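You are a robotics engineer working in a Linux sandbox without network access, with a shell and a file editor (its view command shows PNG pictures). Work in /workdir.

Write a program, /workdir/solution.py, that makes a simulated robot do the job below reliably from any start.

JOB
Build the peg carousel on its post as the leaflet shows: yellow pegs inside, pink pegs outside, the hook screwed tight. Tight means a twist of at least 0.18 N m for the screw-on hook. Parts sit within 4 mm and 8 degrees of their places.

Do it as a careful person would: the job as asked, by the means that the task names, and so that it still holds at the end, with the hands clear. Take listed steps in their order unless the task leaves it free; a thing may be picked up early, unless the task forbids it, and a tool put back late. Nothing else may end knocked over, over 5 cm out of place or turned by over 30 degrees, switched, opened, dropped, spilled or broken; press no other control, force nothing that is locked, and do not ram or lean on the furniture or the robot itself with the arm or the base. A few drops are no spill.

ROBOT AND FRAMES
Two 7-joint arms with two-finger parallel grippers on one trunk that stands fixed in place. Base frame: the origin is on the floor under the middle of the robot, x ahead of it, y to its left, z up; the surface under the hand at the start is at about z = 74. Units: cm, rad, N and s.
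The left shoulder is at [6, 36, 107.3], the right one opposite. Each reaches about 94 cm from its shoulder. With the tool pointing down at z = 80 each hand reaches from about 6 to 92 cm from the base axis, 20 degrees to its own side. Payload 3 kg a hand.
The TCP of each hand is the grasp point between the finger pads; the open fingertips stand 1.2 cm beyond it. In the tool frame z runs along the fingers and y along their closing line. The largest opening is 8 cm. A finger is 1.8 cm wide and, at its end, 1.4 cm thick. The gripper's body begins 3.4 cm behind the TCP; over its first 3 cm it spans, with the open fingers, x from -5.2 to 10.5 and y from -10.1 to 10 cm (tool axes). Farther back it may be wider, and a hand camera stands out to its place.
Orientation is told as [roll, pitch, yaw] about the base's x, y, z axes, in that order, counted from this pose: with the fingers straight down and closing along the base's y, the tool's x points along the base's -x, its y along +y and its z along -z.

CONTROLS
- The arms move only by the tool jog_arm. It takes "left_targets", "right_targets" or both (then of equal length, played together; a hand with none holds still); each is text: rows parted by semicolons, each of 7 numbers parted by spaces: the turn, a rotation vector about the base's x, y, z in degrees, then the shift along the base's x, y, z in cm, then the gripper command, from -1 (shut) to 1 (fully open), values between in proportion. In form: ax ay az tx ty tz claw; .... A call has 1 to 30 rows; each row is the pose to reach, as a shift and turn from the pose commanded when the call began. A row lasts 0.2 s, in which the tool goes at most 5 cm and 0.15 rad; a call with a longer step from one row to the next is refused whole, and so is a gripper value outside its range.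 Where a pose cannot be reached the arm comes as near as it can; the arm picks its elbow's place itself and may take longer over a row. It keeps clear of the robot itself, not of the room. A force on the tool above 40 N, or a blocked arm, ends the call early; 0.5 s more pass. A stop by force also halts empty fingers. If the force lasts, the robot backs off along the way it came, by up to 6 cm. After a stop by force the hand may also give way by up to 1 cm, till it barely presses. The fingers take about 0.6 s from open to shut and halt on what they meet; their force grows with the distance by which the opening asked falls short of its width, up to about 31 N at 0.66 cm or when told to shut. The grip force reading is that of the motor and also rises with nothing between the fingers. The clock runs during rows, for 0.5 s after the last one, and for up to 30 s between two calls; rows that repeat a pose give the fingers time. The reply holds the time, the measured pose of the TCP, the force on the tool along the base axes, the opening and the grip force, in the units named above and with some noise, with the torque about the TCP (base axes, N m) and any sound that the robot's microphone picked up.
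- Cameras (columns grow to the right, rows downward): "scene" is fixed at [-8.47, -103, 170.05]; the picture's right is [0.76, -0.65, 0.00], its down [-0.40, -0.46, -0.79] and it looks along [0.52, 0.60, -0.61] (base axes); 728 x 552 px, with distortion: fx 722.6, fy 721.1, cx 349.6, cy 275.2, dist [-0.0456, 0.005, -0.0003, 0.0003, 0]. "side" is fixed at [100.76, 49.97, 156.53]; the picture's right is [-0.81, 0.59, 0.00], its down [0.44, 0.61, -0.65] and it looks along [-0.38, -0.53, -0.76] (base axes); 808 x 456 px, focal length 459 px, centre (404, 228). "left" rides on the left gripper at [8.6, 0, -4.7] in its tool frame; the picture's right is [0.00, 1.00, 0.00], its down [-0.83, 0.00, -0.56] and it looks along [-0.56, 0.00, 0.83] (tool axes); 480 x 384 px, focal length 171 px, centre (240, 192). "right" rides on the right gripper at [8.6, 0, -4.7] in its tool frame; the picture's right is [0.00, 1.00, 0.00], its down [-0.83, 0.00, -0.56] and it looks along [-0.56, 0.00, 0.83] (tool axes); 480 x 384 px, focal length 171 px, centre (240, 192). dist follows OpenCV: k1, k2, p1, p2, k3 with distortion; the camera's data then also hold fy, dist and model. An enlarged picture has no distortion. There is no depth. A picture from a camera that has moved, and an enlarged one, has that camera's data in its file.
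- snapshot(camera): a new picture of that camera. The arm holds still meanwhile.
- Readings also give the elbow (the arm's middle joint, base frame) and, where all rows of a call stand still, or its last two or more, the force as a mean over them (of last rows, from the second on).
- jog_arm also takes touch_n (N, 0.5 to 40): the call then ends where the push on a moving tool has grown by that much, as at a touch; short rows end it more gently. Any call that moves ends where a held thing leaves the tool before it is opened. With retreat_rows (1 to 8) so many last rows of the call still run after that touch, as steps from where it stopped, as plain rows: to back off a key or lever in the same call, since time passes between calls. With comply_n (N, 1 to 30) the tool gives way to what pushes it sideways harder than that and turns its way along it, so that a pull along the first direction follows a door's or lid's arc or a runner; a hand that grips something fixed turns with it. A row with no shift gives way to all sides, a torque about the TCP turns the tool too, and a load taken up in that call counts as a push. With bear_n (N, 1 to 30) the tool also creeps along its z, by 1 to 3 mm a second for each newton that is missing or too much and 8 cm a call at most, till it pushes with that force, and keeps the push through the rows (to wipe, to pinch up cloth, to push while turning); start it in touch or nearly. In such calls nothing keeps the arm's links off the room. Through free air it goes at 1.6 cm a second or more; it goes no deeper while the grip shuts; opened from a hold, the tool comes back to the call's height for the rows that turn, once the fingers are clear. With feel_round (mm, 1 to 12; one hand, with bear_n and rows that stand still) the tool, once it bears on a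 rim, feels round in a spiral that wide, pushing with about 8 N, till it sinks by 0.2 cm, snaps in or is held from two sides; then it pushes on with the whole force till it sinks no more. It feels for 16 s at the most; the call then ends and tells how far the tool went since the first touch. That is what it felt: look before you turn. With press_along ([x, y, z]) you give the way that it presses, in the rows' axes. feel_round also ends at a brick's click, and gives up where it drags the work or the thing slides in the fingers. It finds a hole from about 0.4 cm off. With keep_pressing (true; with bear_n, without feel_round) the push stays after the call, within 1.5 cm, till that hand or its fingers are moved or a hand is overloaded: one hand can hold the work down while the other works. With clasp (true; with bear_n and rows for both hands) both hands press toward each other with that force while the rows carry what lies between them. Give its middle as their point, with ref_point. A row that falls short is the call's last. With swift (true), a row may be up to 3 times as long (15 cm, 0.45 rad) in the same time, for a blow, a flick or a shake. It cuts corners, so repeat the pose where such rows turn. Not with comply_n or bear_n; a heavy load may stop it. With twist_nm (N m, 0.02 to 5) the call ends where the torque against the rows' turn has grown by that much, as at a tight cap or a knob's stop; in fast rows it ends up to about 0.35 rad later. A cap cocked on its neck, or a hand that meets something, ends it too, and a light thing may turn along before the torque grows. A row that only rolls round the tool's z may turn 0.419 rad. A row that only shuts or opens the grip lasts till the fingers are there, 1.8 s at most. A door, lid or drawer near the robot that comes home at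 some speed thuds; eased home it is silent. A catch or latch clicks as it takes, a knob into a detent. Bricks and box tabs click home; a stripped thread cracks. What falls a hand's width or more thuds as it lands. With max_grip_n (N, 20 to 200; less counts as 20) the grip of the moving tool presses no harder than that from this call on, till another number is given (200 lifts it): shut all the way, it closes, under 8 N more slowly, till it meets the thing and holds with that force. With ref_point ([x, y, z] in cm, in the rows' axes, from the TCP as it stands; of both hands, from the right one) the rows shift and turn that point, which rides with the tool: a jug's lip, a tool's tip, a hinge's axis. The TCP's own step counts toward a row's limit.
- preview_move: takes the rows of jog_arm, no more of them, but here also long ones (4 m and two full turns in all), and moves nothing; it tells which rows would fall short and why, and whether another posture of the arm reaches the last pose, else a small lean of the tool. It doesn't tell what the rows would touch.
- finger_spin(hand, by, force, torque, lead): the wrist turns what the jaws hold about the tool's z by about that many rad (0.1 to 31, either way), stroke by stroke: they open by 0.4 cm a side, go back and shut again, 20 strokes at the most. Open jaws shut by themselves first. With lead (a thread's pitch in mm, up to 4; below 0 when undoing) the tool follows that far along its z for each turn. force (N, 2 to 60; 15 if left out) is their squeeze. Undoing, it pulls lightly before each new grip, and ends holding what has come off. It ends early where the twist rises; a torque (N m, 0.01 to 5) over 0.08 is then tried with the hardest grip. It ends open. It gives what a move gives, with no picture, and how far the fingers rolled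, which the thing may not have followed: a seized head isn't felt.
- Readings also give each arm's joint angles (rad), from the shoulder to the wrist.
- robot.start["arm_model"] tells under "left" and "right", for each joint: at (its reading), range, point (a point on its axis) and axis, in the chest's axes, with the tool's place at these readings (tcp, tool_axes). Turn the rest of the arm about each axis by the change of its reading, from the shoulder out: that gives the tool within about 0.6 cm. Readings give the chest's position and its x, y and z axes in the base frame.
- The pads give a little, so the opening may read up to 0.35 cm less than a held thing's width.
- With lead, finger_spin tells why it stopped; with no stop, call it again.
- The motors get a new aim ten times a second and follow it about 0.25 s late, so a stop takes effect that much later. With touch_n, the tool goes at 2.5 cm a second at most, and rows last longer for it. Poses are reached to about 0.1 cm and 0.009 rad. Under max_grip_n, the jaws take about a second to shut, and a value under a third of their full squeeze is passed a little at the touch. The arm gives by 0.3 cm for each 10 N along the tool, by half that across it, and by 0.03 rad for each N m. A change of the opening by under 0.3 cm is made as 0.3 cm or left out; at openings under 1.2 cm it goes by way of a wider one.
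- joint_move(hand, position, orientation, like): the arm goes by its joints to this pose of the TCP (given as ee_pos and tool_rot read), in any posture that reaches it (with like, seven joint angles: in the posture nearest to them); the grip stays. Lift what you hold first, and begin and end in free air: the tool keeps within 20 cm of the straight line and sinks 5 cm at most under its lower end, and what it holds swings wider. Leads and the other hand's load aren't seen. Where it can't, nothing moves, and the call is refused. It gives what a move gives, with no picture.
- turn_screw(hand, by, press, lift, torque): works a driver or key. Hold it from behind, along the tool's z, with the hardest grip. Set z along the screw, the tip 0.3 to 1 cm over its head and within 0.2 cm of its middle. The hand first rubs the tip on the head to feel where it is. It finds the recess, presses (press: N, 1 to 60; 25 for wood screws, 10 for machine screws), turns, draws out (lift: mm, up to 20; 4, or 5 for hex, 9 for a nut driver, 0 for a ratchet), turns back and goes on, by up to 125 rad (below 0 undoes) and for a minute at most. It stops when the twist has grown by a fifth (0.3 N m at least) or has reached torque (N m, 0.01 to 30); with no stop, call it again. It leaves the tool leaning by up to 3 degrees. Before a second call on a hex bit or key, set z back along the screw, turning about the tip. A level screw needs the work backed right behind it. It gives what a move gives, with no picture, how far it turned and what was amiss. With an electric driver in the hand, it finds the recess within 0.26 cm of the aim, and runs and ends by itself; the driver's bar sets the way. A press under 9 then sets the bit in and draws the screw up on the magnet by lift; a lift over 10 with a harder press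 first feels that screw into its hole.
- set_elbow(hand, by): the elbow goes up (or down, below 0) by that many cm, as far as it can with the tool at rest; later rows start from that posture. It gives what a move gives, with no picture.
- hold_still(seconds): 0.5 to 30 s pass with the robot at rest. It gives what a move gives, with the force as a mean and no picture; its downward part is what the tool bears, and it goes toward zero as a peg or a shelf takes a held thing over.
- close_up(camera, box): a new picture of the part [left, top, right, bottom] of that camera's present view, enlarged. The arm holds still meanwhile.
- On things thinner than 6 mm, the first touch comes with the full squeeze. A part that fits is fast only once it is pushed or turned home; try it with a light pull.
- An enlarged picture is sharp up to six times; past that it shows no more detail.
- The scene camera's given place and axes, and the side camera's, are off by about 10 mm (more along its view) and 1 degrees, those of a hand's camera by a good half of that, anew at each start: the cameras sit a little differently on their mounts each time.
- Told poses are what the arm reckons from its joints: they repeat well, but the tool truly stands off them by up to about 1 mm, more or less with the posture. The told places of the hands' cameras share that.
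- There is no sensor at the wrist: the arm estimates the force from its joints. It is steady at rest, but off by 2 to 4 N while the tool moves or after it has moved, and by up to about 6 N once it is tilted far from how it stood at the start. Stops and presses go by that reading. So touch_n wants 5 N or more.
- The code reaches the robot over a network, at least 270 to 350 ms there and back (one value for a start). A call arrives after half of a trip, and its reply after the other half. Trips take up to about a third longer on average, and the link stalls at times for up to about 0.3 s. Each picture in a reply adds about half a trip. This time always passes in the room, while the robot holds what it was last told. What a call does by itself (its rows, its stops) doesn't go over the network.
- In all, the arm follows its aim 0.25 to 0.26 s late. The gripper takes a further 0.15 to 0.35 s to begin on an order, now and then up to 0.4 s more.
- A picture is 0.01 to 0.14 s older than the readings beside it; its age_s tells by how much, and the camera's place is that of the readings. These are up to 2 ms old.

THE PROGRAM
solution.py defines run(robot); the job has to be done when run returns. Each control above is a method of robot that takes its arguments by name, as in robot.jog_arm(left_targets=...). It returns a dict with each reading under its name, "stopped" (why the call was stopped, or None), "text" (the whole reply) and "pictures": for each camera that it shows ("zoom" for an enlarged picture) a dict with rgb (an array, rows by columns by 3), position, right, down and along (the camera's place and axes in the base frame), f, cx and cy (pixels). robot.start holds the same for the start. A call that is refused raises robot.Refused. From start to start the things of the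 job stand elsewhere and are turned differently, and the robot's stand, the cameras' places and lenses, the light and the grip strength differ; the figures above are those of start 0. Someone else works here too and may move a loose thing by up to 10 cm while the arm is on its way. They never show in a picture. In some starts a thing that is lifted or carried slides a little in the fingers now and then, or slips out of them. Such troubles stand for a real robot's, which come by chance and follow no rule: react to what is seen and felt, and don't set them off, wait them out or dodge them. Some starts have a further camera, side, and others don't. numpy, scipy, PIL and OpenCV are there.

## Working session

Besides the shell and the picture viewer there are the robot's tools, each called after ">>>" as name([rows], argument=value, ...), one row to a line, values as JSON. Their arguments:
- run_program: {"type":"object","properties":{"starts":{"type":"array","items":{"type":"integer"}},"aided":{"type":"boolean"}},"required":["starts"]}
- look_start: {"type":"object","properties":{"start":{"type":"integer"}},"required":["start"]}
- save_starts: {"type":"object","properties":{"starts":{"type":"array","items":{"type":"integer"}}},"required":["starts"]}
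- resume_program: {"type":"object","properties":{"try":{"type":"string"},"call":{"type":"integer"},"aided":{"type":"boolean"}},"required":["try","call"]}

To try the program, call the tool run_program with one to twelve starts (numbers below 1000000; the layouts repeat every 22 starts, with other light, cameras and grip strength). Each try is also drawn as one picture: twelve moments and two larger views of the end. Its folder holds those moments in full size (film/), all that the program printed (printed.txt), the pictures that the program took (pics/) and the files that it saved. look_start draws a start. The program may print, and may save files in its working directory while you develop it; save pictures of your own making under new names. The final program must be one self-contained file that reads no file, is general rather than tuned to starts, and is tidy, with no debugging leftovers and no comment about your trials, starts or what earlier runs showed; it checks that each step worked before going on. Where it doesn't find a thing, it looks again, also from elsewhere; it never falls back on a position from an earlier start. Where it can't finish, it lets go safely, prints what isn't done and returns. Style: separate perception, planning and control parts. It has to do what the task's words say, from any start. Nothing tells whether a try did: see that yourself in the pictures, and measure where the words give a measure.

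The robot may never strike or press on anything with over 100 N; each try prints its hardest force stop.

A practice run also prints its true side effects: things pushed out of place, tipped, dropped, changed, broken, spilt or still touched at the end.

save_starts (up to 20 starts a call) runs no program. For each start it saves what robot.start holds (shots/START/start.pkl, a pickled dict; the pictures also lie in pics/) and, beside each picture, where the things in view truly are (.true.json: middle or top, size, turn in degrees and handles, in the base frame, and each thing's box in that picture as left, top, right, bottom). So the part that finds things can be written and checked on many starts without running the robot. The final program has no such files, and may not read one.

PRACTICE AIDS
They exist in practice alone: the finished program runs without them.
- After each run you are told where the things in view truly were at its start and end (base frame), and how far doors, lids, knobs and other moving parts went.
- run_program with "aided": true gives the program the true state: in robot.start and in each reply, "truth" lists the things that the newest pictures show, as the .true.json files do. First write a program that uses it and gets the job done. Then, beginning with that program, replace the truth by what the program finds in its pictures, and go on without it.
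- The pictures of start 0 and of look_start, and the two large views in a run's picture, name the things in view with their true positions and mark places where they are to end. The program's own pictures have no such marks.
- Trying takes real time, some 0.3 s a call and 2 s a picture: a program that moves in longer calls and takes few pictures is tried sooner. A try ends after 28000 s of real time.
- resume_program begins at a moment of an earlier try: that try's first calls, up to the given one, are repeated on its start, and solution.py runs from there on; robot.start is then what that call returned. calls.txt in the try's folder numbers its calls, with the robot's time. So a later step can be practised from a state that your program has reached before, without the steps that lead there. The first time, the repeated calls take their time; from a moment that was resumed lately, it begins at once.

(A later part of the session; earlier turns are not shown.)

```bash
cd /workdir; cat src/d_find.py
```

```text
# ======================================================================================================================
# Perception, part 2: finding the things on the table and keeping track of them
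# ======================================================================================================================

TABLE = 74.0


def resting(shape, down, play=0.0):
    """The pose on the table with that side of the shape down, after it has tipped by up to `play` along its z."""
    down = unit(down)
    downs = unit(down + np.tan(np.linspace(-play, play, 201))[:, None] * unit(Z - down * down[2]))
    heights = ((shape.corners - shape.middle) @ downs.T).max(0)
    axes = frame(-downs[heights.argmin()], Z if abs(down[2]) < 0.9 else X).T
    return pose(Z * (TABLE + heights.min()) - axes @ shape.middle, axes)


@dataclass(eq=False)
class Kind:
    """How to find things of one kind: how many there are, what shows their colour, and how they may rest."""
    name: str
    shape: Shape
    colour: str
    count: int
    anchor: tuple
    step: float
    headings: np.ndarray
    room: np.ndarray
    usual: list
    rare: list = ()
    play: float = 0.12
    rolls: tuple = ()
    coloured: np.ndarray = None
    inset: float = -2.0
    doubt: float = 0.0

    def __post_init__(self):
        self.coloured = self.shape.core if self.coloured is None else self.coloured

    def surround(self, rest):
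        """Points on the table round a thing that rests so, in its own frame."""
        corners = apply(rest, self.shape.corners)
        foot, ways = corners[corners[:, 2] < TABLE + 8, :2], polygon(24)
        ring = foot[(foot @ ways.T).argmax(0)] + 1.2 * ways
        lengths = np.r_[0, np.linalg.norm(np.roll(ring, -1, axis=0) - ring, axis=1).cumsum()]
        even = [np.interp(all_round(32) / (2 * np.pi) * lengths[-1], lengths, np.r_[line, line[0]]) for line in ring.T]
        ring = np.column_stack([*even, np.full(32, TABLE)])
        return apply(inverse(rest), ring[ring[:, 0] < 0] if self.name == "leaflet" else ring)


@lru_cache(None)
def kinds():
    def rolled(shape, angles, lean=0.0):
        return [resting(shape, heading(angle) + lean * Z, 0.45) for angle in angles]

    upright, lying = [pose(Z * TABLE)], rolled(PEG, [np.pi / 2])
    propped = [twisted(lying[0], np.r_[Z * lift, Y * tilt], Z * (TABLE + 0.8)) for lift, tilt in ((0.7, 0.25), (0.7, -0.25), (1.2, 0))]
    peg = dict(anchor=(0, 0, -2.2), step=0.4, headings=all_round(24), room=LYING, usual=lying,
               rare=[*propped, resting(PEG, Z)], rolls=(0.8, 1.57, 2.35))
    return {kind.name: kind for kind in [
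        Kind("leaflet", LEAFLET, "white", 1, (1.5, 0, 3), 1.2, np.linspace(-0.25, 0.25, 11), STANDING, upright, play=0.05, inset=6),
        Kind("rack", RACK, "wood", 1, (0, 2.5, 5.5), 1.0, all_round(24, 0.5), STANDING, upright, inset=6, doubt=0.1),
        Kind("post", POST, "wood", 1, (3, 3, 0.5), 0.6, all_round(24), STANDING, upright,
             coloured=Shape([PLATE], [rim(polygon(8) * 2.4, 0, 0, 0)]).core, inset=8, doubt=0.1),
        Kind("hub", HUB, "white", 1, (0, 0, 2.7), 0.5, all_round(24), LYING, upright,
             [*rolled(HUB, [0, np.pi / 6], 1.0), *rolled(HUB, [0], -1.0), resting(HUB, 0.55 * heading(np.pi / 6) + Z)], 0.55),
        Kind("arm", ARM, "blue", 6, (8, 0, 0.6), 0.5, all_round(48), LYING, upright,
             [resting(ARM, Y), resting(ARM, -Y), resting(ARM, Z + 0.14 * X)]),
        Kind("hook", HOOK, "white", 1, (0, 0, 1.4), 0.45, all_round(24), LYING, rolled(HOOK, all_round(8)), upright),
        Kind("yellow peg", PEG, "yellow", 6, **peg),
        Kind("pink peg", PEG, "pink", 6, **peg)]}


def table_grey(view):
    """The camera's colour for the table, which fills most of the picture right below it."""
    places = np.array(list(itertools.product(np.arange(0, 22.0, 0.5), np.arange(-18, 18.0, 0.5), [0])))
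    colours = sample(view.blurred(1.4), view.project(places + (*view.eye[:2], TABLE))[0])
    shares = colours / (colours.sum(1, keepdims=True) + 1)
    plain = colours[np.abs(shares - 1 / 3).max(1) < 0.075]
    return np.median(plain[plain.sum(1) <= np.percentile(plain.sum(1), 75)], axis=0)


def sighting(thing, view, others):
    """The share of the thing that the view takes in, and the share of that which shows the thing's colour."""
    points = apply(thing.at, kinds()[thing.kind].coloured)
    seen = view.frames(points)
    seen[seen] = ~view.blocked(points[seen], [other for other in others if other is not thing])
    return seen.mean(), sample(view.colour(thing.colour), view.project(points[seen])[0]).mean() if seen.any() else 0.0


def best_views(thing, views, others, count):
    """The views that show the thing best."""
    def worth(view):
        seen, shown = sighting(thing, view, others)
        return (seen > 0.3 and shown > 0.45) * seen ** 2 * shown * np.sqrt(view.f) / np.linalg.norm(thing.middle - view.eye)

    return [view for score, view in sorted(((worth(view), view) for view in views), key=lambda pair: -pair[0])[:count] if score]


class Search:
    """The search of some pictures for things that the known ones don't explain."""

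    def __init__(self, views, known):
        self.views, self.known = views, list(known)
        self.weights = [view.sharpness(TABLE) * ~(view.cover(view.blockers, 3) | view.cover(known, 2)) for view in views]

    def add(self, thing):
        self.known.append(thing)
        self.weights = [weight * ~view.cover([thing], 2) for view, weight in zip(self.views, self.weights)]

    def evidence(self, *colours):
        """For each view, its weighted say on these colours as the real part and the weight as the imaginary part."""
        def shown(view, names):
            return sum((view.colour(name) for name in names), np.float32(0)).clip(0, 1)

        covers = ("white", *VIVID) if colours == ("wood",) else ()
        return [np.pad(weight * (1 - shown(view, covers)) * (shown(view, colours) + np.complex64(1j)), 1)
                for view, weight in zip(self.views, self.weights)]

    def fused(self, evidence, poses, points):
        """What the views together say of each point for each pose; a half where none of them sees it."""
        total = sum(view.look_up(image, poses, points) for view, image in zip(self.views, evidence))
        return (total.real + 0.02) / (total.imag + 0.04)

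    def candidates(self, kind, rests, places):
        """Poses at which the thing's colour fills its outline, each with the share of table that lies round it."""
        inside, outside = self.evidence(kind.colour), self.evidence("grey", *VIVID)
        found = [(np.empty((0, 4, 4)), np.empty(0))]
        for rest in rests:
            seeds = places[self.fused(inside, pose(Z * apply(rest, kind.anchor)[2])[None], places)[0] > 0.55]
            ring = kind.surround(rest)
            for angle in kind.headings:
                poses = np.tile(turn(Z * angle) @ rest, (len(seeds), 1, 1))
                poses[:, :2, 3] = seeds[:, :2] - poses[:, :2, :3] @ kind.anchor
                poses = poses[self.fused(inside, poses, kind.coloured[:10]).mean(1) > 0.45]
                found.append((poses, self.fused(outside, poses, ring).mean(1)))
        return (np.concatenate(column) for column in zip(*found))

    def find(self, kind, rests, places, most, view_count):
        """Further things of that kind, best first."""
        poses, around = self.candidates(kind, rests, places)
        found, failures = [], 0
        while len(found) < most and len(poses) and failures < 3:
            filled = self.fused(self.evidence(kind.colour), poses, kind.coloured).mean(1)
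            scores = filled - 0.4 * (1 - around)
            likely = (filled > 0.6 - kind.doubt) & (scores > 0.45 - kind.doubt)
            poses, around, scores = poses[likely], around[likely], scores[likely]
            best = distinct(poses, scores, kind.shape, 0.4 * kind.shape.radius, 3 + len(rests))
            tries = [self.judged(kind, poses[k], scores[k], view_count) for k in best]
            worth, thing = max(tries, key=lambda trial: trial[0], default=(0, None))
            if worth > 0.6 - kind.doubt:
                self.add(thing)
                found.append(thing)
            elif best:
                middles = poses[:, :3, :3] @ kind.shape.middle + poses[:, :3, 3]
                untried = np.linalg.norm(middles[:, None] - middles[best], axis=2).min(1) > 0.5 * kind.shape.radius
                poses, around, failures = poses[untried], around[untried], failures + 1
        return found

    def judged(self, kind, at, score, view_count):
        thing = Thing(kind.name, kind.shape, at, kind.colour)
        thing.views = best_views(thing, self.views, self.known, view_count)
        if not thing.views:
            return 0.0, thing
        others = near(thing, self.known, 12)
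        agreement = locate(thing, thing.views, 1.3 * kind.step, kind.play, kind.room, others, rolls=kind.rolls)
        if kind.shape.rolls and len(thing.views) > 1:
            propped = thing.moved(thing.at)
            fit([propped], thing.views, [LEANING], (0.7, 0.4, 0.2, 0.1), others)
            agreement, thing.at = max((agreement, thing.at), (edge_agreement(propped, thing.views, others) - 0.03, propped.at),
                                      key=lambda option: option[0])
        apart = min([other.distance(apply(thing.at, kind.shape.core)).min() for other in others], default=0)
        return 0.75 * agreement + 0.25 * score + 0.3 * min(apart + 0.2, 0), thing


def near(thing, things, within):
    """The other things that may come within that distance of a thing."""
    return [other for other in things if other is not thing
            and np.linalg.norm(other.middle - thing.middle) < within + other.shape.radius + thing.shape.radius]


class Table:
    """The table's outline, from where the pictures show its grey."""

    def __init__(self, views):
        search = Search(views, [])
        xs, ys = np.arange(15.0, 125), np.arange(-100.0, 100)
        cells = np.array(list(itertools.product(xs, ys, [TABLE])))
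        grey = search.fused(search.evidence("grey", *VIVID), pose()[None], cells).reshape(len(xs), len(ys)) > 0.7
        grey = cv2.morphologyEx(grey.astype(np.uint8), cv2.MORPH_OPEN, np.ones((5, 5), np.uint8))
        _, labels, stats, _ = cv2.connectedComponentsWithStats(grey)
        cells = cells[((stats[labels, cv2.CC_STAT_AREA] > 400) & (grey > 0)).ravel(), :2]
        self.low, self.high = np.percentile(cells, (0.3, 99.7), axis=0)

    def margin(self, points):
        """How far inside the outline the points lie."""
        return np.minimum(points[..., :2] - self.low, self.high - points[..., :2]).min(-1)

    def places(self, step, margin):
        xs, ys = (np.arange(low + margin, high - margin, step) for low, high in zip(self.low, self.high))
        return np.stack(np.meshgrid(xs, ys, [0.0]), -1).reshape(-1, 3)


class Scene:
    """What is known of the table and the things."""
    FIXTURES = ("leaflet", "rack", "post")

    def __init__(self):
        self.things, self.table = [], None

    def of(self, kind, state=None):
        return [thing for thing in self.things if thing.kind == kind and state in (None, thing.state)]

    def the(self, kind):
        return self.of(kind)[0]

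    def present(self):
        return [thing for thing in self.things if thing.state != "held"]

    def loose_parts(self):
        return [thing for thing in self.things if thing.state == "loose" and thing.kind not in self.FIXTURES]

    def carriers(self, kind):
        """The things of that kind that further parts can be put on."""
        return self.of(kind, None if kind in self.FIXTURES else "mounted")

    @staticmethod
    def stands_in(part, other):
        """Whether the part is upright in a hole of the other thing, or on a pin of it."""
        return part.at[2, 2] > 0.95 and part.middle[2] > TABLE + 3 and (other.kind in ("rack", "post") or other.state == "mounted")

    def missing(self, names=None):
        return [kind for kind in kinds().values() if kind.name in (names or kinds()) and len(self.of(kind.name)) < kind.count]

    def open_places(self, step, margin):
        """A grid over the table, but for what lies under or behind the leaflet."""
        places = self.table.places(step, margin)
        for leaflet in self.of("leaflet"):
            ahead, aside, _ = apply(inverse(leaflet.at), places).T
            places = places[(ahead < -1.2) | (np.abs(aside) > LEAFLET_WIDTH / 2 + 1.2 + 0.4 * ahead)]
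        return places

    def discover(self, views, names=None, view_count=3):
        """Looks for the things that are not accounted for: first as they mostly rest, then as they seldom do."""
        if not self.missing(names):
            return
        search = Search(views, self.present())
        for seldom in (False, True):
            for kind in self.missing(names):
                wanted = kind.count - len(self.of(kind.name))
                places = self.open_places(kind.step, kind.inset)
                found = search.find(kind, kind.rare if seldom else kind.usual, places, wanted, view_count)
                self.things += found + (self.racked(search, kind, wanted - len(found)) if kind.shape is PEG else [])

    def racked(self, search, kind, most):
        """Pegs that stand in the rack's holes."""
        found = []
        for rack, hole in itertools.product(self.of("rack"), RACK_HOLES):
            at = rack.at @ pose(hole + Z * PEG_IN_RACK)
            head = PEG.core[PEG.core[:, 2] > -PEG_HEAD]
            others = [thing for thing in search.known if thing is not rack]
            free = all(thing.distance(apply(at, head)).min() > 0 for thing in others)
            over = Search(search.views, [thing for thing in others if thing.middle[2] > TABLE + 3])
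            if free and len(found) < most and over.fused(over.evidence(kind.colour), at[None], head).mean() > 0.7:
                peg = Thing(kind.name, PEG, at, kind.colour)
                peg.views = sorted(search.views, key=lambda view: np.linalg.norm(view.eye - peg.middle))[:3]
                fit([peg], None, [leeway((0.1, 0.1, 0.3), (0.02, 0.02, 0.1))], (0.4, 0.2, 0.1), search.known)
                search.add(peg)
                found.append(peg)
        return found

    def adjust(self, views, cameras, reaches):
        """Fits how the cameras sit on their mounts, along with the things that the views share."""
        things = [thing for thing in self.things if thing.kind != "leaflet"]
        for thing in things:
            thing.views = best_views(thing, views, self.things, len(views)) or thing.views
        rooms = [LEANING if thing.shape.rolls and len(thing.views) > 2 else kinds()[thing.kind].room for thing in things]
        fit(things, None, rooms, reaches, self.of("leaflet"), cameras)

    def sightings(self, views, shift):
        """Where each view by itself shows the rack, the post and the arms."""
        found = []
        for view, thing in itertools.product(views, self.of("rack") + self.of("post") + self.of("arm")):
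            others = near(thing, self.things, 10)
            if sighting(thing, view, others)[0] > 0.7 and view.f / np.linalg.norm(thing.middle - view.eye) > 3:
                trial = thing.moved(thing.at)
                if locate(trial, [view], shift, 0.03, leeway((1, 1, 0.6), (0.01, 0.01, 0.1)), others) > 0.7:
                    found.append((thing, view, trial.at))
        return found

    def calibrate(self, views, cameras):
        """Learns the cameras' true places from the fixtures and the arms, and then from all that is found with them."""
        reconcile(self.sightings(views, 2.4), cameras)
        self.discover(views, ["arm"], 1)
        reconcile(self.sightings(views, 1.2), cameras)
        self.adjust(views, cameras, (0.25, 0.15))
        self.things = self.of("rack") + self.of("post")
        self.discover(views)
        self.adjust(views, cameras, (0.15, 0.12))

    def whereabouts(self, middle, spread):
        """Places on the table where parts may lie, weighted by their nearness to a point."""
        places = self.open_places(2.5, 0) + Z * (TABLE + 0.8)
        places = places[(self.the("rack").distance(places + Z * 4.8) > 0) & (places[:, 0] < self.the("leaflet").at[0, 3] + 4)]
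        return places, 1 / (1 + (np.linalg.norm((places - middle)[:, :2], axis=1) / spread) ** 4)

    def refit(self, thing, views, shift, angle, room, also=()):
        """Looks for the thing close to where it should be, and moves it there if it is seen."""
        others = [*near(thing, self.present(), 20), *also]
        trial = thing.moved(thing.at)
        agreement = locate(trial, views, shift, angle, room, others, rolls=kinds()[thing.kind].rolls)
        coloured = thing.colour not in VIVID or max(sighting(trial, view, others)[1] for view in views) > 0.6
        if agreement > 0.68 and coloured:
            thing.at, thing.views = trial.at, views
        return agreement > 0.68 and coloured

    def see_in_hand(self, part, tool, views):
        """The same for a held part, which can only have slid and swung between the pads."""
        trial, room = part.moved(part.at), leeway((0.6, 0.08, 0.6), (0.04, 0.25, 0.03), tool[:3, :3])
        agreement = locate(trial, views, 1.8, 0.4, room, pivot=tool @ turn(X * np.pi / 2), rolls=kinds()[part.kind].rolls)
        if agreement > 0.6:
            part.at = trial.at
        return agreement > 0.6

    def review(self, view, also=()):
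        """Takes in a new picture: follows what has shifted, forgets what is gone and finds it anew."""
        for thing in [*self.loose_parts(), *self.of("rack")]:
            others = [*near(thing, self.present(), 20), *also]
            seen, shown = sighting(thing, view, others)
            sharp = view.f / np.linalg.norm(thing.middle - view.eye) > 3.5
            if seen < 0.6 or not sharp or (shown > 0.5 and edge_agreement(thing, [view], others, 0.15) > 0.62):
                continue
            if not self.refit(thing, [view], 1.8, 0.35, kinds()[thing.kind].room, also) and (shown < 0.45 or seen > 0.9):
                self.things.remove(thing)
        self.discover([view])
```

```bash
cd /workdir; cat src/e_kinematics.py src/f_room.py
```

```text
# ======================================================================================================================
# Planning, part 1: the arms' postures, and the room that the robot needs
# ======================================================================================================================

def rotation_errors(targets, actual):
    return Rotation.from_matrix(targets @ actual.transpose(0, 2, 1)).as_rotvec()


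class Chain:
    """One arm's kinematics, for many postures at a time."""
    EASY = np.array([0.0, 0.2, 0.0, 1.9, 0.0, 1.2, -0.78])
    STIFFNESS = np.array([0.05, 0.02, 0.3, 0.0, 0.12, 0.03, 0.02])
    STRAIGHT_ELBOW = 0.6
    FOREARM = np.array([(0, 0, 6.2), (0, 7.5, 6.2), (8, 8, 5.5), (15, 5.5, 6), (20, 1, 6.8), (26, 0, 7), (32, 0, 7.5)])

    def __init__(self, model, chest):
        self.zero = np.array(model["at"])
        self.low, self.high = np.array(model["range"]).T
        self.low[3] = max(self.low[3], self.STRAIGHT_ELBOW)
        self.points = apply(chest, model["point"])
        self.axes = unit(model["axis"]) @ chest[:3, :3].T
        self.tool = chest @ pose(model["tcp"], Rotation.from_matrix(np.transpose(model["tool_axes"])).as_matrix())
        self.cross = np.array([np.cross(np.eye(3), axis) for axis in self.axes])

    def forward(self, q):
        """Joint axes, points on them, and tool poses."""
        change = np.atleast_2d(q) - self.zero
        axes, points = np.empty((2, len(change), 7, 3))
        link = np.tile(np.eye(4), (len(change), 1, 1))
        step = link.copy()
        for i, cross in enumerate(self.cross):
            axes[:, i] = link[:, :3, :3] @ self.axes[i]
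            points[:, i] = link[:, :3, :3] @ self.points[i] + link[:, :3, 3]
            angle = change[:, i, None, None]
            step[:, :3, :3] = np.eye(3) + np.sin(angle) * cross + (1 - np.cos(angle)) * (cross @ cross)
            step[:, :3, 3] = self.points[i] - step[:, :3, :3] @ self.points[i]
            link = link @ step
        return axes, points, link @ self.tool

    def strain(self, q):
        """A cost for awkward postures and for nearness to the joints' limits, with its gradient."""
        low, high = np.maximum(self.low + 0.4 - q, 0), np.maximum(q - self.high + 0.4, 0)
        cost = (self.STIFFNESS * (q - self.EASY) ** 2 + 12 * (low ** 2 + high ** 2)).sum(-1)
        return cost, 2 * self.STIFFNESS * (q - self.EASY) + 24 * (high - low)

    def solve(self, targets, seeds, rounds=12, relax=0.0):
        """Postures near the seeds that reach the targets, and whether each does."""
        q = np.array(seeds, float).reshape(-1, 7)
        targets = np.broadcast_to(targets, (len(q), 4, 4))
        for left in range(rounds, -1, -1):
            axes, points, tools = self.forward(q)
            error = np.hstack([(targets[:, :3, 3] - tools[:, :3, 3]) / 30, rotation_errors(targets[:, :3, :3], tools[:, :3, :3])])
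            if not left:
                break
            slope = np.concatenate([np.cross(axes, tools[:, None, :3, 3] - points) / 30, axes], axis=2)
            wish = (-relax * (left > 4) * self.strain(q)[1]).clip(-0.15, 0.15)
            rest = error - np.einsum("nij,ni->nj", slope, wish)
            square = slope.transpose(0, 2, 1) @ slope + 1e-3 * np.eye(6)
            step = wish + (slope @ np.linalg.solve(square, rest[..., None]))[..., 0]
            q = (q + step / np.maximum(np.abs(step).max(1, keepdims=True) / 0.4, 1)).clip(self.low + 0.05, self.high - 0.05)
        return q, np.abs(error).max(1) < 0.005

    def best_postures(self, targets, near=None, nearness=0.15):
        """For each target the easiest posture and its cost, which is infinite where there is none."""
        targets = np.reshape(targets, (-1, 4, 4))
        seeds = [self.EASY + (swing, 0, -swing, 0, 0, 0, roll) for swing in (0, -0.9, 0.9) for roll in (-2, 0, 2)]
        seeds = np.array(seeds + ([] if near is None else [near]))
        q, reached = self.solve(np.repeat(targets, len(seeds), axis=0), np.tile(seeds, (len(targets), 1)), 32, 0.5)
        cost = self.strain(q)[0] + (0 if near is None else nearness * np.abs(q - near).max(1))
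        cost = np.where(reached, cost, np.inf).reshape(len(targets), -1)
        best = cost.argmin(1)
        rows = np.arange(len(targets))
        return q.reshape(len(targets), -1, 7)[rows, best], cost[rows, best]

    def follow(self, q, targets):
        """The postures along a series of near poses, starting from q; None where the arm can't follow."""
        out = []
        for target in targets:
            found, reached = self.solve(target, q, 9, 0.1)
            if not reached[0] or np.abs(found[0] - q).max() > 1.2:
                return None
            q = found[0]
            out.append(q)
        return np.array(out)

    def balls(self, q):
        """Middles and radii of balls that enclose the upper arm, the forearm and the wrist."""
        axes, points, tools = self.forward(q)
        shoulder, upper, elbow, wrist, flange = (points[:, i] for i in (1, 2, 3, 5, 6))
        middles = [shoulder + share * (upper - shoulder) for share in (0.4, 0.7, 1.0)] + [elbow]
        backward = axes[:, 4] * np.sign(axes[0, 4] @ (elbow - wrist)[0])
        middles += [wrist + back * backward - aside * axes[:, 5] for back, aside, _ in self.FOREARM]
        middles += [flange - 10.7 * tools[:, :3, 2]]
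        return np.stack(middles, axis=1), np.array([8, 8, 9, 10, *self.FOREARM[:, 2], 6.5])


class BodyField:
    """Distances from the gripper's body, looked up in a grid."""
    LOW, HIGH, CELL, FAR = np.array([-10, -15, -29]), np.array([16, 15, 1.5]), 0.25, 4.0

    def __init__(self):
        xs, ys, zs = (np.arange(a, b + 0.01, self.CELL) for a, b in zip(self.LOW, self.HIGH))
        plane = np.stack(np.meshgrid(ys, zs, indexing="ij"), -1).reshape(-1, 2)
        slices = [GRIPPER_BODY.distance(np.column_stack([np.full(len(plane), x), plane])) for x in xs]
        self.grid = np.minimum(np.reshape(slices, (len(xs), len(ys), len(zs))), self.FAR).astype(np.float32)
        self.top = np.array(self.grid.shape) - 1

    def __call__(self, points):
        cell = ((points - self.LOW.astype(np.float32)) / np.float32(self.CELL) + np.float32(0.5)).astype(np.int32)
        return self.grid[tuple(cell[..., i].clip(0, self.top[i]) for i in range(3))]


@lru_cache(None)
def body_field():
    return BodyField()


def in_tool_frames(tools, points):
    return (points.astype(np.float32) - tools[:, None, :3, 3].astype(np.float32)) @ tools[:, :3, :3].astype(np.float32)


def batches(tools, points):
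    size = max(1, 400000 // max(len(points), 1))
    return [slice(start, start + size) for start in range(0, len(tools), size)]


def near_tools(tools, points, reach):
    places = tools[:, :3, 3]
    return points[((points > places.min(0) - reach) & (points < places.max(0) + reach)).all(1)]


def body_clearance(tools, points):
    """For each tool pose, how near the gripper's body comes to any of the points (4 cm at most)."""
    points = near_tools(tools, points, 30)
    if not len(points):
        return np.full(len(tools), BodyField.FAR)
    return np.concatenate([body_field()(in_tool_frames(tools[part], points)).min(1) for part in batches(tools, points)])


def finger_clearance(tools, openings, points):
    """For each tool pose, how near the fingers come to any of the points (3 cm at most)."""
    points = near_tools(tools, points, 10)
    openings = np.broadcast_to(openings, len(tools))
    out = np.full(len(tools), 3.0)
    for part in batches(tools, points) if len(points) else ():
        local = in_tool_frames(tools[part], points)
        x, y, z = np.abs(local[..., 0]), np.abs(local[..., 1]) - openings[part, None].astype(np.float32) / 2, local[..., 2]
        thickness = np.minimum(1.42 + 0.34 * (FINGER_REACH - z), 2.56)
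        outside = np.maximum(np.maximum(x - 0.95, np.maximum(-y, y - thickness)), np.maximum(z - FINGER_REACH, -3.4 - z))
        out[part] = np.minimum(outside.min(1), 3.0)
    return out


def lowest(tools, corners):
    """For each pose, the height of the lowest of these corners that ride with it."""
    return (tools[:, 2, :3] @ corners.T).min(1) + tools[:, 2, 3]


def fingertip_depth(tools, openings):
    """How far the fingers reach below the TCP."""
    up, half = tools[:, 2, :3], np.asarray(openings) / 2
    tip = np.abs(up[:, 0]) * 0.8 + np.abs(up[:, 1]) * (half + 1.42) - up[:, 2] * FINGER_REACH
    knuckle = np.abs(up[:, 0]) * 1.05 + np.abs(up[:, 1]) * (half + 2.56) + up[:, 2] * 2.15
    return np.maximum(tip, knuckle)


# ======================================================================================================================
# Planning, part 2: the free room, routes through it, and places to look from
# ======================================================================================================================

PARKED = {"left": downward((20, 66, 112), 0.6), "right": downward((20, -66, 112), -0.6)}
STATIONS = [{"left": downward((55, 20, 112), 0, 0.25), "right": downward((55, -34, 112), 0, 0.25)},
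            {"left": downward((50, 24, 114), -0.8, 0.3), "right": downward((50, -30, 114), 0.8, 0.3)},
            {"left": downward((64, 12, 113), 0.5, 0.3), "right": downward((64, -40, 113), -0.5, 0.3)}]
BALL_SKIN = lathe([(np.sin(a), np.cos(a)) for a in np.linspace(-1.4, 1.4, 8)], 12).rings.reshape(-1, 3)


class Room:
    """What a hand has to keep clear of: the table, the wall behind it, some things, and the balls of the other arm."""

    def __init__(self, things, wall, balls):
        middles, radii = balls
        self.things, self.wall = things, wall
        self.arm = (middles[0, :, None] + (radii[:, None, None] + 2) * BALL_SKIN).reshape(-1, 3)

    @cached_property
    def fine(self):
        return np.vstack([self.arm, *(thing.skin() for thing in self.things)])

    @cached_property
    def rough(self):
        return np.vstack([self.arm, *(apply(thing.at, thing.shape.rough_skin) for thing in self.things)])

    @cached_property
    def tree(self):
        return cKDTree(self.rough)

    def walls(self, tools, corners):
        """How near these corners, riding with each tool pose, come to the table or the wall."""
        ahead = (tools[:, 0, :3] @ corners.T).max(1) + tools[:, 0, 3]
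        return np.minimum(lowest(tools, corners) - TABLE, self.wall - ahead)

    def for_body(self, tools, fine=True):
        return np.minimum(body_clearance(tools, self.fine if fine else self.rough), self.walls(tools, GRIPPER_BODY.corners))

    def for_load(self, tools, load):
        """The clearance of points that ride with the tool."""
        points = np.einsum("nij,mj->nmi", tools[:, :3, :3], load) + tools[:, None, :3, 3]
        return np.minimum(self.tree.query(points, distance_upper_bound=5)[0].min(1), self.walls(tools, load))

    def for_arm(self, chain, postures):
        middles, radii = chain.balls(postures)
        free = np.minimum(self.tree.query(middles, distance_upper_bound=20)[0], self.wall - middles[..., 0])
        return (np.minimum(free, middles[..., 2] - TABLE) - radii).min(1)

    def for_travel(self, tools, opening, load):
        parts = [self.for_body(tools, False), finger_clearance(tools, opening, self.rough),
                 tools[:, 2, 3] - fingertip_depth(tools, opening) - TABLE]
        return np.minimum.reduce(parts + ([] if load is None else [self.for_load(tools, load)]))


class Router:
    """Finds ways through a room for one hand, with its jaws at some opening and with the points of its load."""

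    def __init__(self, chain, room, opening, load):
        self.chain, self.room, self.opening, self.load = chain, room, opening, load

    def clearance(self, tools):
        return self.room.for_travel(np.array(tools), self.opening, self.load)

    def route(self, start, posture, target):
        """Poses and postures that lead to the target: straight over the top, or else drawing back at either end."""
        final, cost = self.chain.best_postures(target, posture)
        if np.isinf(cost[0]):
            return None
        ends = [self.retreats(start, posture), self.retreats(target, final[0])]
        pairs = sorted(itertools.product(*ends), key=lambda pair: len(pair[0][0]) + len(pair[1][0]))
        for (out, out_postures), (back, back_postures) in pairs[:12]:
            over = self.over_the_top(out[-1], out_postures[-1], back[-1], back_postures[-1])
            if over:
                return (np.concatenate([out[1:], over[0], back[-2::-1]]),
                        np.concatenate([out_postures[1:], over[1], back_postures[-2::-1]]))
        return None

    def retreats(self, tool, posture):
        """Straight ways from a pose on which the room gets no tighter, the first of no length."""
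        homeward = unit((self.chain.points[0] - tool[:3, 3]) * (1, 1, 0))
        outward = Y * np.sign(self.chain.points[0, 1])
        found = [(tool[None], posture[None])]
        for shift in (-9 * tool[:3, 2], 14 * outward, 14 * homeward + 5 * Z, 22 * unit(outward - tool[:3, 2])):
            path = np.concatenate([[tool], steps_through([tool, shifted(tool, shift)], 2, 1)])
            postures, reached = self.chain.solve(path, [posture] * len(path))
            free = self.clearance(path), self.room.for_arm(self.chain, postures)
            if reached.all() and all(each.min() > min(each[0] - 0.2, 2) for each in free):
                found.append((path, postures))
        return found

    def over_the_top(self, start, posture, target, final):
        """The lowest free way that goes up, across with the wrist turning evenly, and down."""
        chain, room = self.chain, self.room
        count = 2 + int(max(gap(start, target)[0] / 3, np.abs(final - posture).max() / 0.12))
        shares = np.linspace(0, 1, count)[:, None]
        between = posture + shares * (final - posture)
        arc = chain.forward(between)[2]
        arc[0], arc[-1] = start, target
        line = start[:3, 3] + shares * (target[:3, 3] - start[:3, 3])
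        at_ends = np.minimum(self.clearance([start, target]) - 0.25, 0.5)
        arm_at_ends = min(room.for_arm(chain, np.array([posture, final])).min() - 0.5, 2.5)
        for floor, places in itertools.product(np.arange(line[:, 2].min(), 126, 3.5), (line, arc[:, :3, 3])):
            across = arc.copy()
            across[:, :2, 3], across[:, 2, 3] = places[:, :2], np.maximum(line[:, 2], floor)
            up, down = steps_through([start, across[0]], 2, 1), steps_through([across[-1], target], 2, 1)
            wanted = np.concatenate([up, across[1:], down])
            postures, reached = chain.solve(wanted, np.vstack([[posture] * len(up), between[1:], [final] * len(down)]))
            path = np.where(reached[:, None, None], wanted, chain.forward(postures)[2])
            away = [np.linalg.norm(path[:, :2, 3] - end[:2, 3], axis=1)
                    + 10 * np.linalg.norm(rotation_errors(path[:, :3, :3], end[None, :3, :3]), axis=1)
                    for end in (start, target)]
            needed = np.minimum(2.2, (at_ends[:, None] + 0.3 * np.array(away)).min(0))
            if (np.abs(np.diff(postures, axis=0)).max() < 0.7 and room.for_arm(chain, postures).min() > arm_at_ends
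                    and (self.clearance(path) > needed).all()):
                return path, postures
        return None


def milestones(postures):
    """Indices of some of the postures, near enough each other for the joints to go straight from one to the next."""
    travelled = np.r_[0, np.abs(np.diff(postures, axis=0)).max(1).cumsum()] // 0.5
    return [*np.flatnonzero(np.diff(travelled)), len(postures) - 1]


def clear_sight(eye, places, things):
    """Whether each place can be seen from the eye, past those of the things that stand tall."""
    clear = np.ones(len(places), bool)
    for thing in things:
        if thing.middle[2] > TABLE + 2.5:
            back = inverse(thing.at)
            clear &= ~thing.shape.hides(apply(back, eye), apply(back, places), -0.2, 0.97)
    return clear


def in_free_view(local):
    """Whether points, given in a hand camera's frame, lie in that part of its picture which the gripper leaves free."""
    x, y, z = np.moveaxis(local, -1, 0)
    return (np.abs(x) < 1.3 * z) & (y > -1.05 * z) & (y < 0.36 * z)


def detail(eye, places):
    """From 0 to 1, how well a hand camera makes out small things at these places."""
    offsets = eye - places
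    return np.minimum(30 * offsets[:, 2] / (offsets ** 2).sum(1), 1) ** 2


def made_out(view, places, things):
    """From 0 to 1, how well a picture has shown each place."""
    return detail(view.eye, places) * clear_sight(view.eye, places, things) * in_free_view(apply(inverse(view.at), places))


def lookouts(table, things, places, weights):
    """Tool poses over the table, and how much of the weighted places the hand's camera would make out from each."""
    turns = np.array([downward((0, 0, 0), yaw, 0.35) for yaw in all_round(8)])
    cameras = turns @ CAMERA_MOUNT
    tools, gains = [], []
    for eye in (table.places(9, 0) + Z * (TABLE + np.array([24, 35]))[:, None, None]).reshape(-1, 3):
        worth = weights * detail(eye, places)
        if worth.sum() > 0.03 * weights.sum():
            gains += list(in_free_view((places - eye) @ cameras[:, :3, :3]) @ (worth * clear_sight(eye, places, things)))
            tools += [shifted(tool, eye - camera[:3, 3]) for tool, camera in zip(turns, cameras)]
    return np.array(tools), np.array(gains)
```

```bash
cd /workdir; sed -n 1,345p src/g_plan.py
```

```text
# ======================================================================================================================
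# Planning, part 3: how each part gets from where it lies to its place
# ======================================================================================================================

@dataclass(eq=False)
class Site:
    """A place to grip a part. The jaws close along a given line of the part, or else along any line across its z.
    The fingertips go no more than `sink` below it. Where it `aligns`, jaws that come askew turn the part straight."""
    point: tuple
    width: float
    cost: float
    closing: np.ndarray = None
    sink: float = 0.6
    aligns: bool = False


HOOK_TOP = HOOK_RING_MIDDLE + HOOK_RING_RADIUS
SITES = {
    PEG: [Site((0, 0, -2.75), 1.56, 0.0), Site((0, 0, -3.1), 1.56, 0.15, aligns=True), Site((0, 0, -0.6), 2.2, 0.1),
          Site((0, 0, -4.3), 1.1, 0.35, aligns=True), Site((0, 0, -PEG_LENGTH / 2), PEG_LENGTH, 0.8, Z)],
    ARM: [*(Site((x, 0, 0.6), ARM_WIDTH, cost, Y, aligns=x < 9)
            for x, cost in ((4, 0.0), (5.5, 0.1), (7.5, 0.3), (9.5, 0.5), (11.4, 0.8))),
          *(Site((x, 0, 0.6), ARM_THICKNESS, 0.2, Z, 1.2) for x in (3.2, 8, 11.4)),
          Site((0, 0, 1.9), 1.86, 0.5, Y, 1.2), Site((0, 0, 2.1), 2.05, 0.7, X)],
    HUB: [Site((0, 0, 6.5), 1.6, 0.0, sink=0.7), Site((0, 0, 1.1), 3.7, 0.2, sink=1.5)],
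    HOOK: [Site((0, 0, 1.9), 3.0, 0.0, sink=1.5), Site((0, 0, HOOK_TOP - 0.25), 2 * HOOK_WIRE, 0.2, Y, 1.5),
           Site((0, 0, 0.25), 5.8, 0.5, sink=1.5), Site((0, 0, 3.5), 2 * HOOK_WIRE, 0.5, Y, 1.5)],
}
GRADES = (-1, 0.3, 0.7, 1.3, 9)


@dataclass
class Fitting:
    """How parts of one kind go on their carrier: the places there, how far they slide on, and the most lean of the hand."""
    carrier: str
    places: list
    entry: float
    spins: np.ndarray
    lean: float
    push: float = 12.0


def peg_fitting(colour):
    return Fitting("arm", [pose((ARM_HOLES[colour], 0, ARM_THICKNESS + PEG_HEAD))], PEG_LENGTH - PEG_HEAD, all_round(24), 0.55)


FITTINGS = {
    "hub": Fitting("post", [pose(Z * POST_SHOULDER) @ turn(Z * np.pi / 6)], SPIGOT_LENGTH, all_round(6), 0.85),
    "arm": Fitting("hub", [turn(Z * angle) @ pose((HUB_PIN_RADIUS, 0, HUB_DECK)) for angle in all_round(6)],
                   HUB_PIN_TOP - HUB_DECK, np.zeros(1), 0.85),
    "hook": Fitting("hub", [pose(Z * HOOK_CAUGHT)], HUB_TOP - HOOK_CAUGHT, all_round(24), 0.15),
    "yellow peg": peg_fitting("yellow"),
    "pink peg": peg_fitting("pink"),
}
FINISHED_CAROUSEL = Shape([lathe([(7.0, 16.5), (14.5, 16.5)], 16)], spacing=0.8)
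HOVER, LET_GO, STAND_OFF, LIFT = 1.5, 1.4, 6.0, Z * 7
STROKE, SCREW_OPENING, TIGHT = np.pi, 6.5, 0.36


@dataclass
class Grip:
    """A tool pose at a part, which takes up `span` between the open jaws, and lies at `rest` once they are shut."""
    site: Site
    tool: np.ndarray
    rest: np.ndarray
    span: float
    cost: float


@dataclass
class Hold:
    """A part in a hand; `grip` is the tool's pose in the part's frame."""
    hand: str
    part: Thing
    site: Site
    grip: np.ndarray
    unsure: bool = False


@dataclass
class Pick:
    """A tool pose at a part on the table, with the jaws' opening and the shift by which the hand comes and goes."""
    hold: Hold
    tool: np.ndarray
    opening: float
    way: np.ndarray
    cost: float

    @property
    def hover(self):
        return shifted(self.tool, self.way)


@dataclass
class Push:
    """A shove that the shut fingers give a part: from a tool pose by `stroke`; the hand comes and goes along `way`."""
    hand: str
    part: Thing
    tool: np.ndarray
    stroke: np.ndarray
    way: np.ndarray
    cost: float


@dataclass
class Seat:
    """A free place on a carrier, in its frame, and the tool's pose once the part is in it."""
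    carrier: Thing
    place: np.ndarray
    tool: np.ndarray
    cost: float


def closing_lines(site, at, headings):
    """The lines along which the jaws may close on a site of a part at that pose, each with a cost."""
    axis = at[:3, 2]
    if site.closing is not None:
        line = at[:3, :3] @ site.closing
        return [(unit(line * (1, 1, abs(line[2]) > 0.25)), 0.0)] if abs(line[2]) < 0.6 else []
    if abs(axis[2]) > 0.95:
        return [(at[:3, :3] @ heading(angle), 0.0) for angle in headings]
    return [(rot(axis * roll) @ unit(np.cross(axis, Z)), 2 * abs(roll)) for roll in (0, -0.17, 0.17)]


def grips_on(shape, at, floor, headings=all_round(12, 0.5), sites=None):
    """Ways to grip a part at that pose with the fingertips over a floor, the plainest first."""
    grips = []
    for site in sites or SITES[shape]:
        point = apply(at, site.point)
        lowest_tip = max(floor + 0.15, point[2] - site.sink)
        for (line, cost), side in itertools.product(closing_lines(site, at, headings), (1, -1)):
            y = side * line
            for pitch in np.radians(range(-60, 61, 15)):
                z = rot(y * pitch) @ unit(y * y[2] - Z)
                tool = pose(point, np.column_stack([np.cross(y, z), y, z]))
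                rise = max(0, lowest_tip + fingertip_depth(tool[None], site.width + 1.2)[0] - point[2])
                if FINGER_REACH * np.cos(pitch) + 0.8 * abs(np.sin(pitch)) - rise > 0.25:
                    grips.append(Grip(site, shifted(tool, Z * rise), at, site.width,
                                      site.cost + cost + 0.3 * abs(pitch) + 0.8 * pitch ** 2))
    if grips:
        tools, widths = np.array([grip.tool for grip in grips]), [grip.span for grip in grips]
        grips = itertools.compress(grips, finger_clearance(tools, widths, apply(at, shape.skin)) > -0.25)
    return sorted(grips, key=lambda grip: grip.cost)


def skewed_grips(part):
    """Grips on a part that lies flat, with the jaws askew to it."""
    grips, skin = [], part.skin()
    flat = skin[:, 2].max() < TABLE + (2.5 if part.shape is PEG else ARM_SOCKET_TOP + 0.3)
    for site, skew in itertools.product(SITES[part.shape], (-0.75, -0.5, -0.25, 0.25, 0.5, 0.75)):
        if flat and site.aligns:
            rest = twisted(part.at, np.r_[0, 0, 0, Z * skew], apply(part.at, site.point))
            for grip in grips_on(part.shape, rest, TABLE, sites=[site]):
                x, y, z = np.abs(apply(inverse(grip.tool), skin)).T
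                grip.span, grip.cost = 2 * y[(x < 1.2) & (z < 3.4)].max(), grip.cost + GRADES[3] + abs(skew)
                grips += [grip] * int(grip.span < MAX_OPENING - 0.8 and abs(grip.tool[2, 1]) < 0.1)
    return grips


def along(tools, ways, shares):
    """Each tool pose at these shares of its way, as one list."""
    out = np.repeat(tools, len(shares), axis=0)
    out[:, :3, 3] += (np.broadcast_to(ways, (len(tools), 3))[:, None] * np.reshape(shares, (-1, 1))).reshape(-1, 3)
    return out


def least(values, count):
    """The least of each run of values, where they make up `count` equal runs."""
    return values.reshape(count, -1).min(1)


def finger_skin(opening):
    one = FINGER.skin + Y * opening / 2
    return np.vstack([one, one * (1, -1, 1)])


def beside(hold, others):
    """Those of the (cost, hold) options in which a second hand can come to the part and the first hand leave it."""
    if not others:
        return []
    tools = np.array([inverse(hold.grip) @ other.grip for _, other in others])
    openings = np.array([other.site.width + LET_GO for _, other in others])
    giver = np.vstack([GRIPPER_BODY.rough_skin, finger_skin(hold.site.width), finger_skin(hold.site.width + LET_GO)])
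    body, tips = np.full((2, len(tools)), np.inf)
    for share, coming in itertools.product((0, 0.2, 0.5, 1), (True, False)):
        good = np.flatnonzero((body > 0.9) & (tips > 0.25))
        if len(good) and (share or coming):
            passing = along(tools[good], STAND_OFF * (-tools[good, :3, 2] if coming else Z), [share])
            body[good] = np.minimum(body[good], body_clearance(passing, giver))
            tips[good] = np.minimum(tips[good], finger_clearance(passing, openings[good], giver))
    tightness = 0.4 * np.maximum(2.5 - body, 0) + np.maximum(0.6 - tips, 0) + 0.05 * (1 - np.abs(tools[:, 1, 1]))
    good = np.flatnonzero((body > 0.9) & (tips > 0.25))
    return sorted(((others[k][0] + tightness[k], others[k][1]) for k in good), key=lambda option: option[0])


def all_spins(options, count):
    """The (cost, hold) options, those on a round site at so many turns about it."""
    return [(cost, Hold(hold.hand, hold.part, hold.site, turn(Z * spin) @ hold.grip))
            for cost, hold in options for spin in (all_round(count) if hold.site.closing is None else [0])]


def pushing_tools(ahead):
    """Turns of the hand for a push in that direction, round the point just over its fingertips, each with a cost."""
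    tools, costs = [], []
    for yaw, pitch, roll in itertools.product(all_round(8), np.radians([0, 5, 10, 20, 35, 55]), (0, -0.25, 0.25)):
        for side in (1, -1) if pitch else (1,):
            tool = downward((0, 0, 0), np.arctan2(ahead[1], ahead[0]) + yaw, side * pitch) @ turn(X * roll) @ pose(-Z * 0.7)
            tool[2, 3] = TABLE + 0.22 + fingertip_depth(tool[None], 0)[0]
            tools.append(tool)
            costs.append(0.6 * pitch + abs(roll) + 0.4 * abs(np.sin(2 * yaw)))
    return np.array(tools), np.array(costs)


class Planner:
    """Plans among some things as they stand now. The hand that isn't working is taken to be parked."""

    def __init__(self, rig, scene, mishaps, things=None):
        self.rig, self.scene, self.chains, self.mishaps = rig, scene, rig.chains, mishaps
        self.things = scene.present() if things is None else things
        self.wall = scene.table.high[0] + 1 if scene.table else 200.0
        self.memory = {}

    def among(self, things):
        return Planner(self.rig, self.scene, self.mishaps, things)

    def remembered(self, key, work):
        if key not in self.memory:
            self.memory[key] = work()
        return self.memory[key]

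    def room(self, hand, *without):
        def work():
            chain, other = self.chains[OTHER[hand]], Thing("gripper", gripper_shape(MAX_OPENING), PARKED[OTHER[hand]])
            things = [thing for thing in self.things if thing not in without]
            return Room([other, *things], self.wall, chain.balls(chain.best_postures(other.at)[0]))

        return self.remembered((hand, *(thing for thing in without if thing in self.things)), work)

    def route(self, hand, target, opening, hold):
        """From where the hand is now, past the other arm as that stands now."""
        rig, other = self.rig, OTHER[hand]
        things, load = [*self.things, rig.gripper(other)], None
        if hold and hold.hand == hand:
            load = apply(inverse(hold.grip), hold.part.shape.rough_skin)
        elif hold:
            things.append(hold.part.moved(rig.tool(other) @ inverse(hold.grip)))
        room = Room(things, self.wall, self.chains[other].balls(rig.joints(other)))
        return Router(self.chains[hand], room, opening, load).route(rig.tool(hand), rig.joints(hand), target)

    def strain(self, hand, tools, ways, room):
        """How awkward it is for the arm to be at each tool pose and a way off it; infinite where it can't be."""
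        chain = self.chains[hand]
        costs = np.full(len(tools), np.inf)
        ways = np.broadcast_to(ways, (len(tools), 3))
        index = np.flatnonzero(np.linalg.norm(tools[:, :3, 3] - 20.7 * tools[:, :3, 2] - chain.points[0], axis=1) < 81)
        if len(index):
            postures, cost = chain.best_postures(tools[index])
            lifted, reached = chain.solve(along(tools[index], ways[index], [1]), postures)
            free = np.minimum(room.for_arm(chain, postures), room.for_arm(chain, lifted)) > 0.7
            costs[index] = np.where(reached & free, np.maximum(cost, chain.strain(lifted)[0]), np.inf)
        for failed in (tool for which, tool in self.mishaps if which == hand):
            off = failed[:3, 3] - tools[:, :3, 3]
            off -= ways * np.clip((off * ways).sum(1) / (ways ** 2).sum(1), 0, 1)[:, None]
            costs += 1.2 * (np.linalg.norm(off, axis=1) < 1.5) * (np.abs(tools - failed)[:, :3, :3].max((1, 2)) < 0.2)
        return costs

    # Looking

    def lookout(self, hands, places, weights, earlier=()):
        """A hand, and a pose from which it sees much of these places, turned unlike the earlier poses."""
        tools, gains = lookouts(self.scene.table, self.things, places, weights)
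        for tool in earlier:
            gains = gains * np.minimum(0.1 + (1 - tools[:, :3, 1] @ tool[:3, 1]), 1)
        options = []
        for hand in hands:
            reach = np.linalg.norm(tools[:, :2, 3] - self.chains[hand].points[0, :2], axis=1)
            index = np.argsort(-gains * (reach < 74) * (reach > 25))[:150]
            index = index[self.room(hand).for_travel(tools[index], MAX_OPENING, None) > 2.5]
            merits = gains[index] / (1 + self.strain(hand, tools[index], Z, self.room(hand)))
            options += [(merit, hand, tools[k]) for merit, k in zip(merits, index) if merit > 0]
        return max(options, key=lambda option: option[0])[1:] if options else None

    # Picking

    def lifts_freely(self, part, at, way):
        """Whether the part can leave a pose along a way without catching on what it doesn't stand in already."""
        lifted = part.moved(at)
        for other in near(part, self.things, 2 + np.linalg.norm(way)):
            points = other.skin()
            points = points[np.linalg.norm(points - lifted.middle - way / 2, axis=1)
                            < part.shape.radius + np.linalg.norm(way) / 2]
            if len(points) and not self.scene.stands_in(part, other):
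                gaps = [lifted.distance(points - share * way).min() for share in np.linspace(0, 1, 12)]
                if gaps[0] > -0.35 and min(gaps) < min(gaps[0], 0) - 0.25:
                    return False
        return True

    def access(self, hand, part, grips, ways):
        """For each grip, the best opening for coming in along its way, and a cost for how tight that is."""
        room, count = self.room(hand, part), len(grips)
        tools, spans = np.array([grip.tool for grip in grips]), np.array([grip.span for grip in grips])
        passing = along(tools, ways, (0, 0.12, 0.3, 0.55, 1))
        body = least(np.minimum(room.for_body(passing), body_clearance(passing, part.skin()) + 0.4), count)
        plays = np.minimum(np.array([[0.9], [0.55], [0.3]]), (MAX_OPENING - spans) / 2)
        fingers = np.array([least(finger_clearance(passing, np.repeat(spans + 2 * play, 5), room.fine), count)
                            for play in plays]).clip(None, plays)
        best = fingers.argmax(0), np.arange(count)
        shut = finger_clearance(tools, [grip.site.width for grip in grips], room.fine)
        free = (body > 0.45) & (fingers[best] > 0.15) & (shut > -0.05)
        tightness = 0.4 * np.maximum(1.5 - body, 0) + 1.2 * np.maximum(0.55 - fingers[best], 0)
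        return spans + 2 * plays[best], np.where(free, tightness, np.inf)

    def can_leave(self, part, grip, way):
        """Whether the part is free to turn straight in the jaws, and then to go along the way."""
        def work():
            swept = np.vstack([apply(blend(part.at, grip.rest, share), part.shape.core) for share in (0.5, 1)])
            others = [other for other in near(part, self.things, 6) if grip.rest is not part.at]
            turns = all(other.distance(swept).min() > 0.15 for other in others)
            return turns and self.lifts_freely(part, grip.rest, way)

        return self.remembered((part, *grip.rest.round(2).ravel(), *way.round()), work)

    def picks(self, part, grips, hands=HANDS):
        """Those of the grips that a hand can take the part by, the best first."""
        options = [(grip.cost, grip, LIFT) for grip in grips]
        options += [(grip.cost + 0.3, grip, -12 * grip.tool[:3, 2]) for grip in grips if grip.tool[2, 2] > -0.9]
        picks = []
        for hand in hands if options else ():
            costs, chosen, ways = (np.array(column) for column in zip(*options))
            tools, room = np.array([grip.tool for grip in chosen]), self.room(hand, part)
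            index = np.flatnonzero(room.for_body(tools) > 0.45)
            costs[index] += self.strain(hand, tools[index], ways[index], room)
            index = [k for k in index if costs[k] < 5 and self.can_leave(part, chosen[k], ways[k])]
            for k, opening, tightness in zip(index, *self.access(hand, part, chosen[index], ways[index])) if index else ():
                hold = Hold(hand, part, chosen[k].site, inverse(chosen[k].rest) @ tools[k])
                picks += [Pick(hold, tools[k], opening, ways[k], costs[k] + tightness)] * int(np.isfinite(tightness))
        return sorted(picks, key=lambda pick: pick.cost)

    def grips(self, part, skewed):
        return self.remembered((part, "grips", skewed), lambda: grips_on(part.shape, part.at, TABLE)
                               + (skewed_grips(part) if skewed else []))

    def graded_picks(self, part, grade):
```

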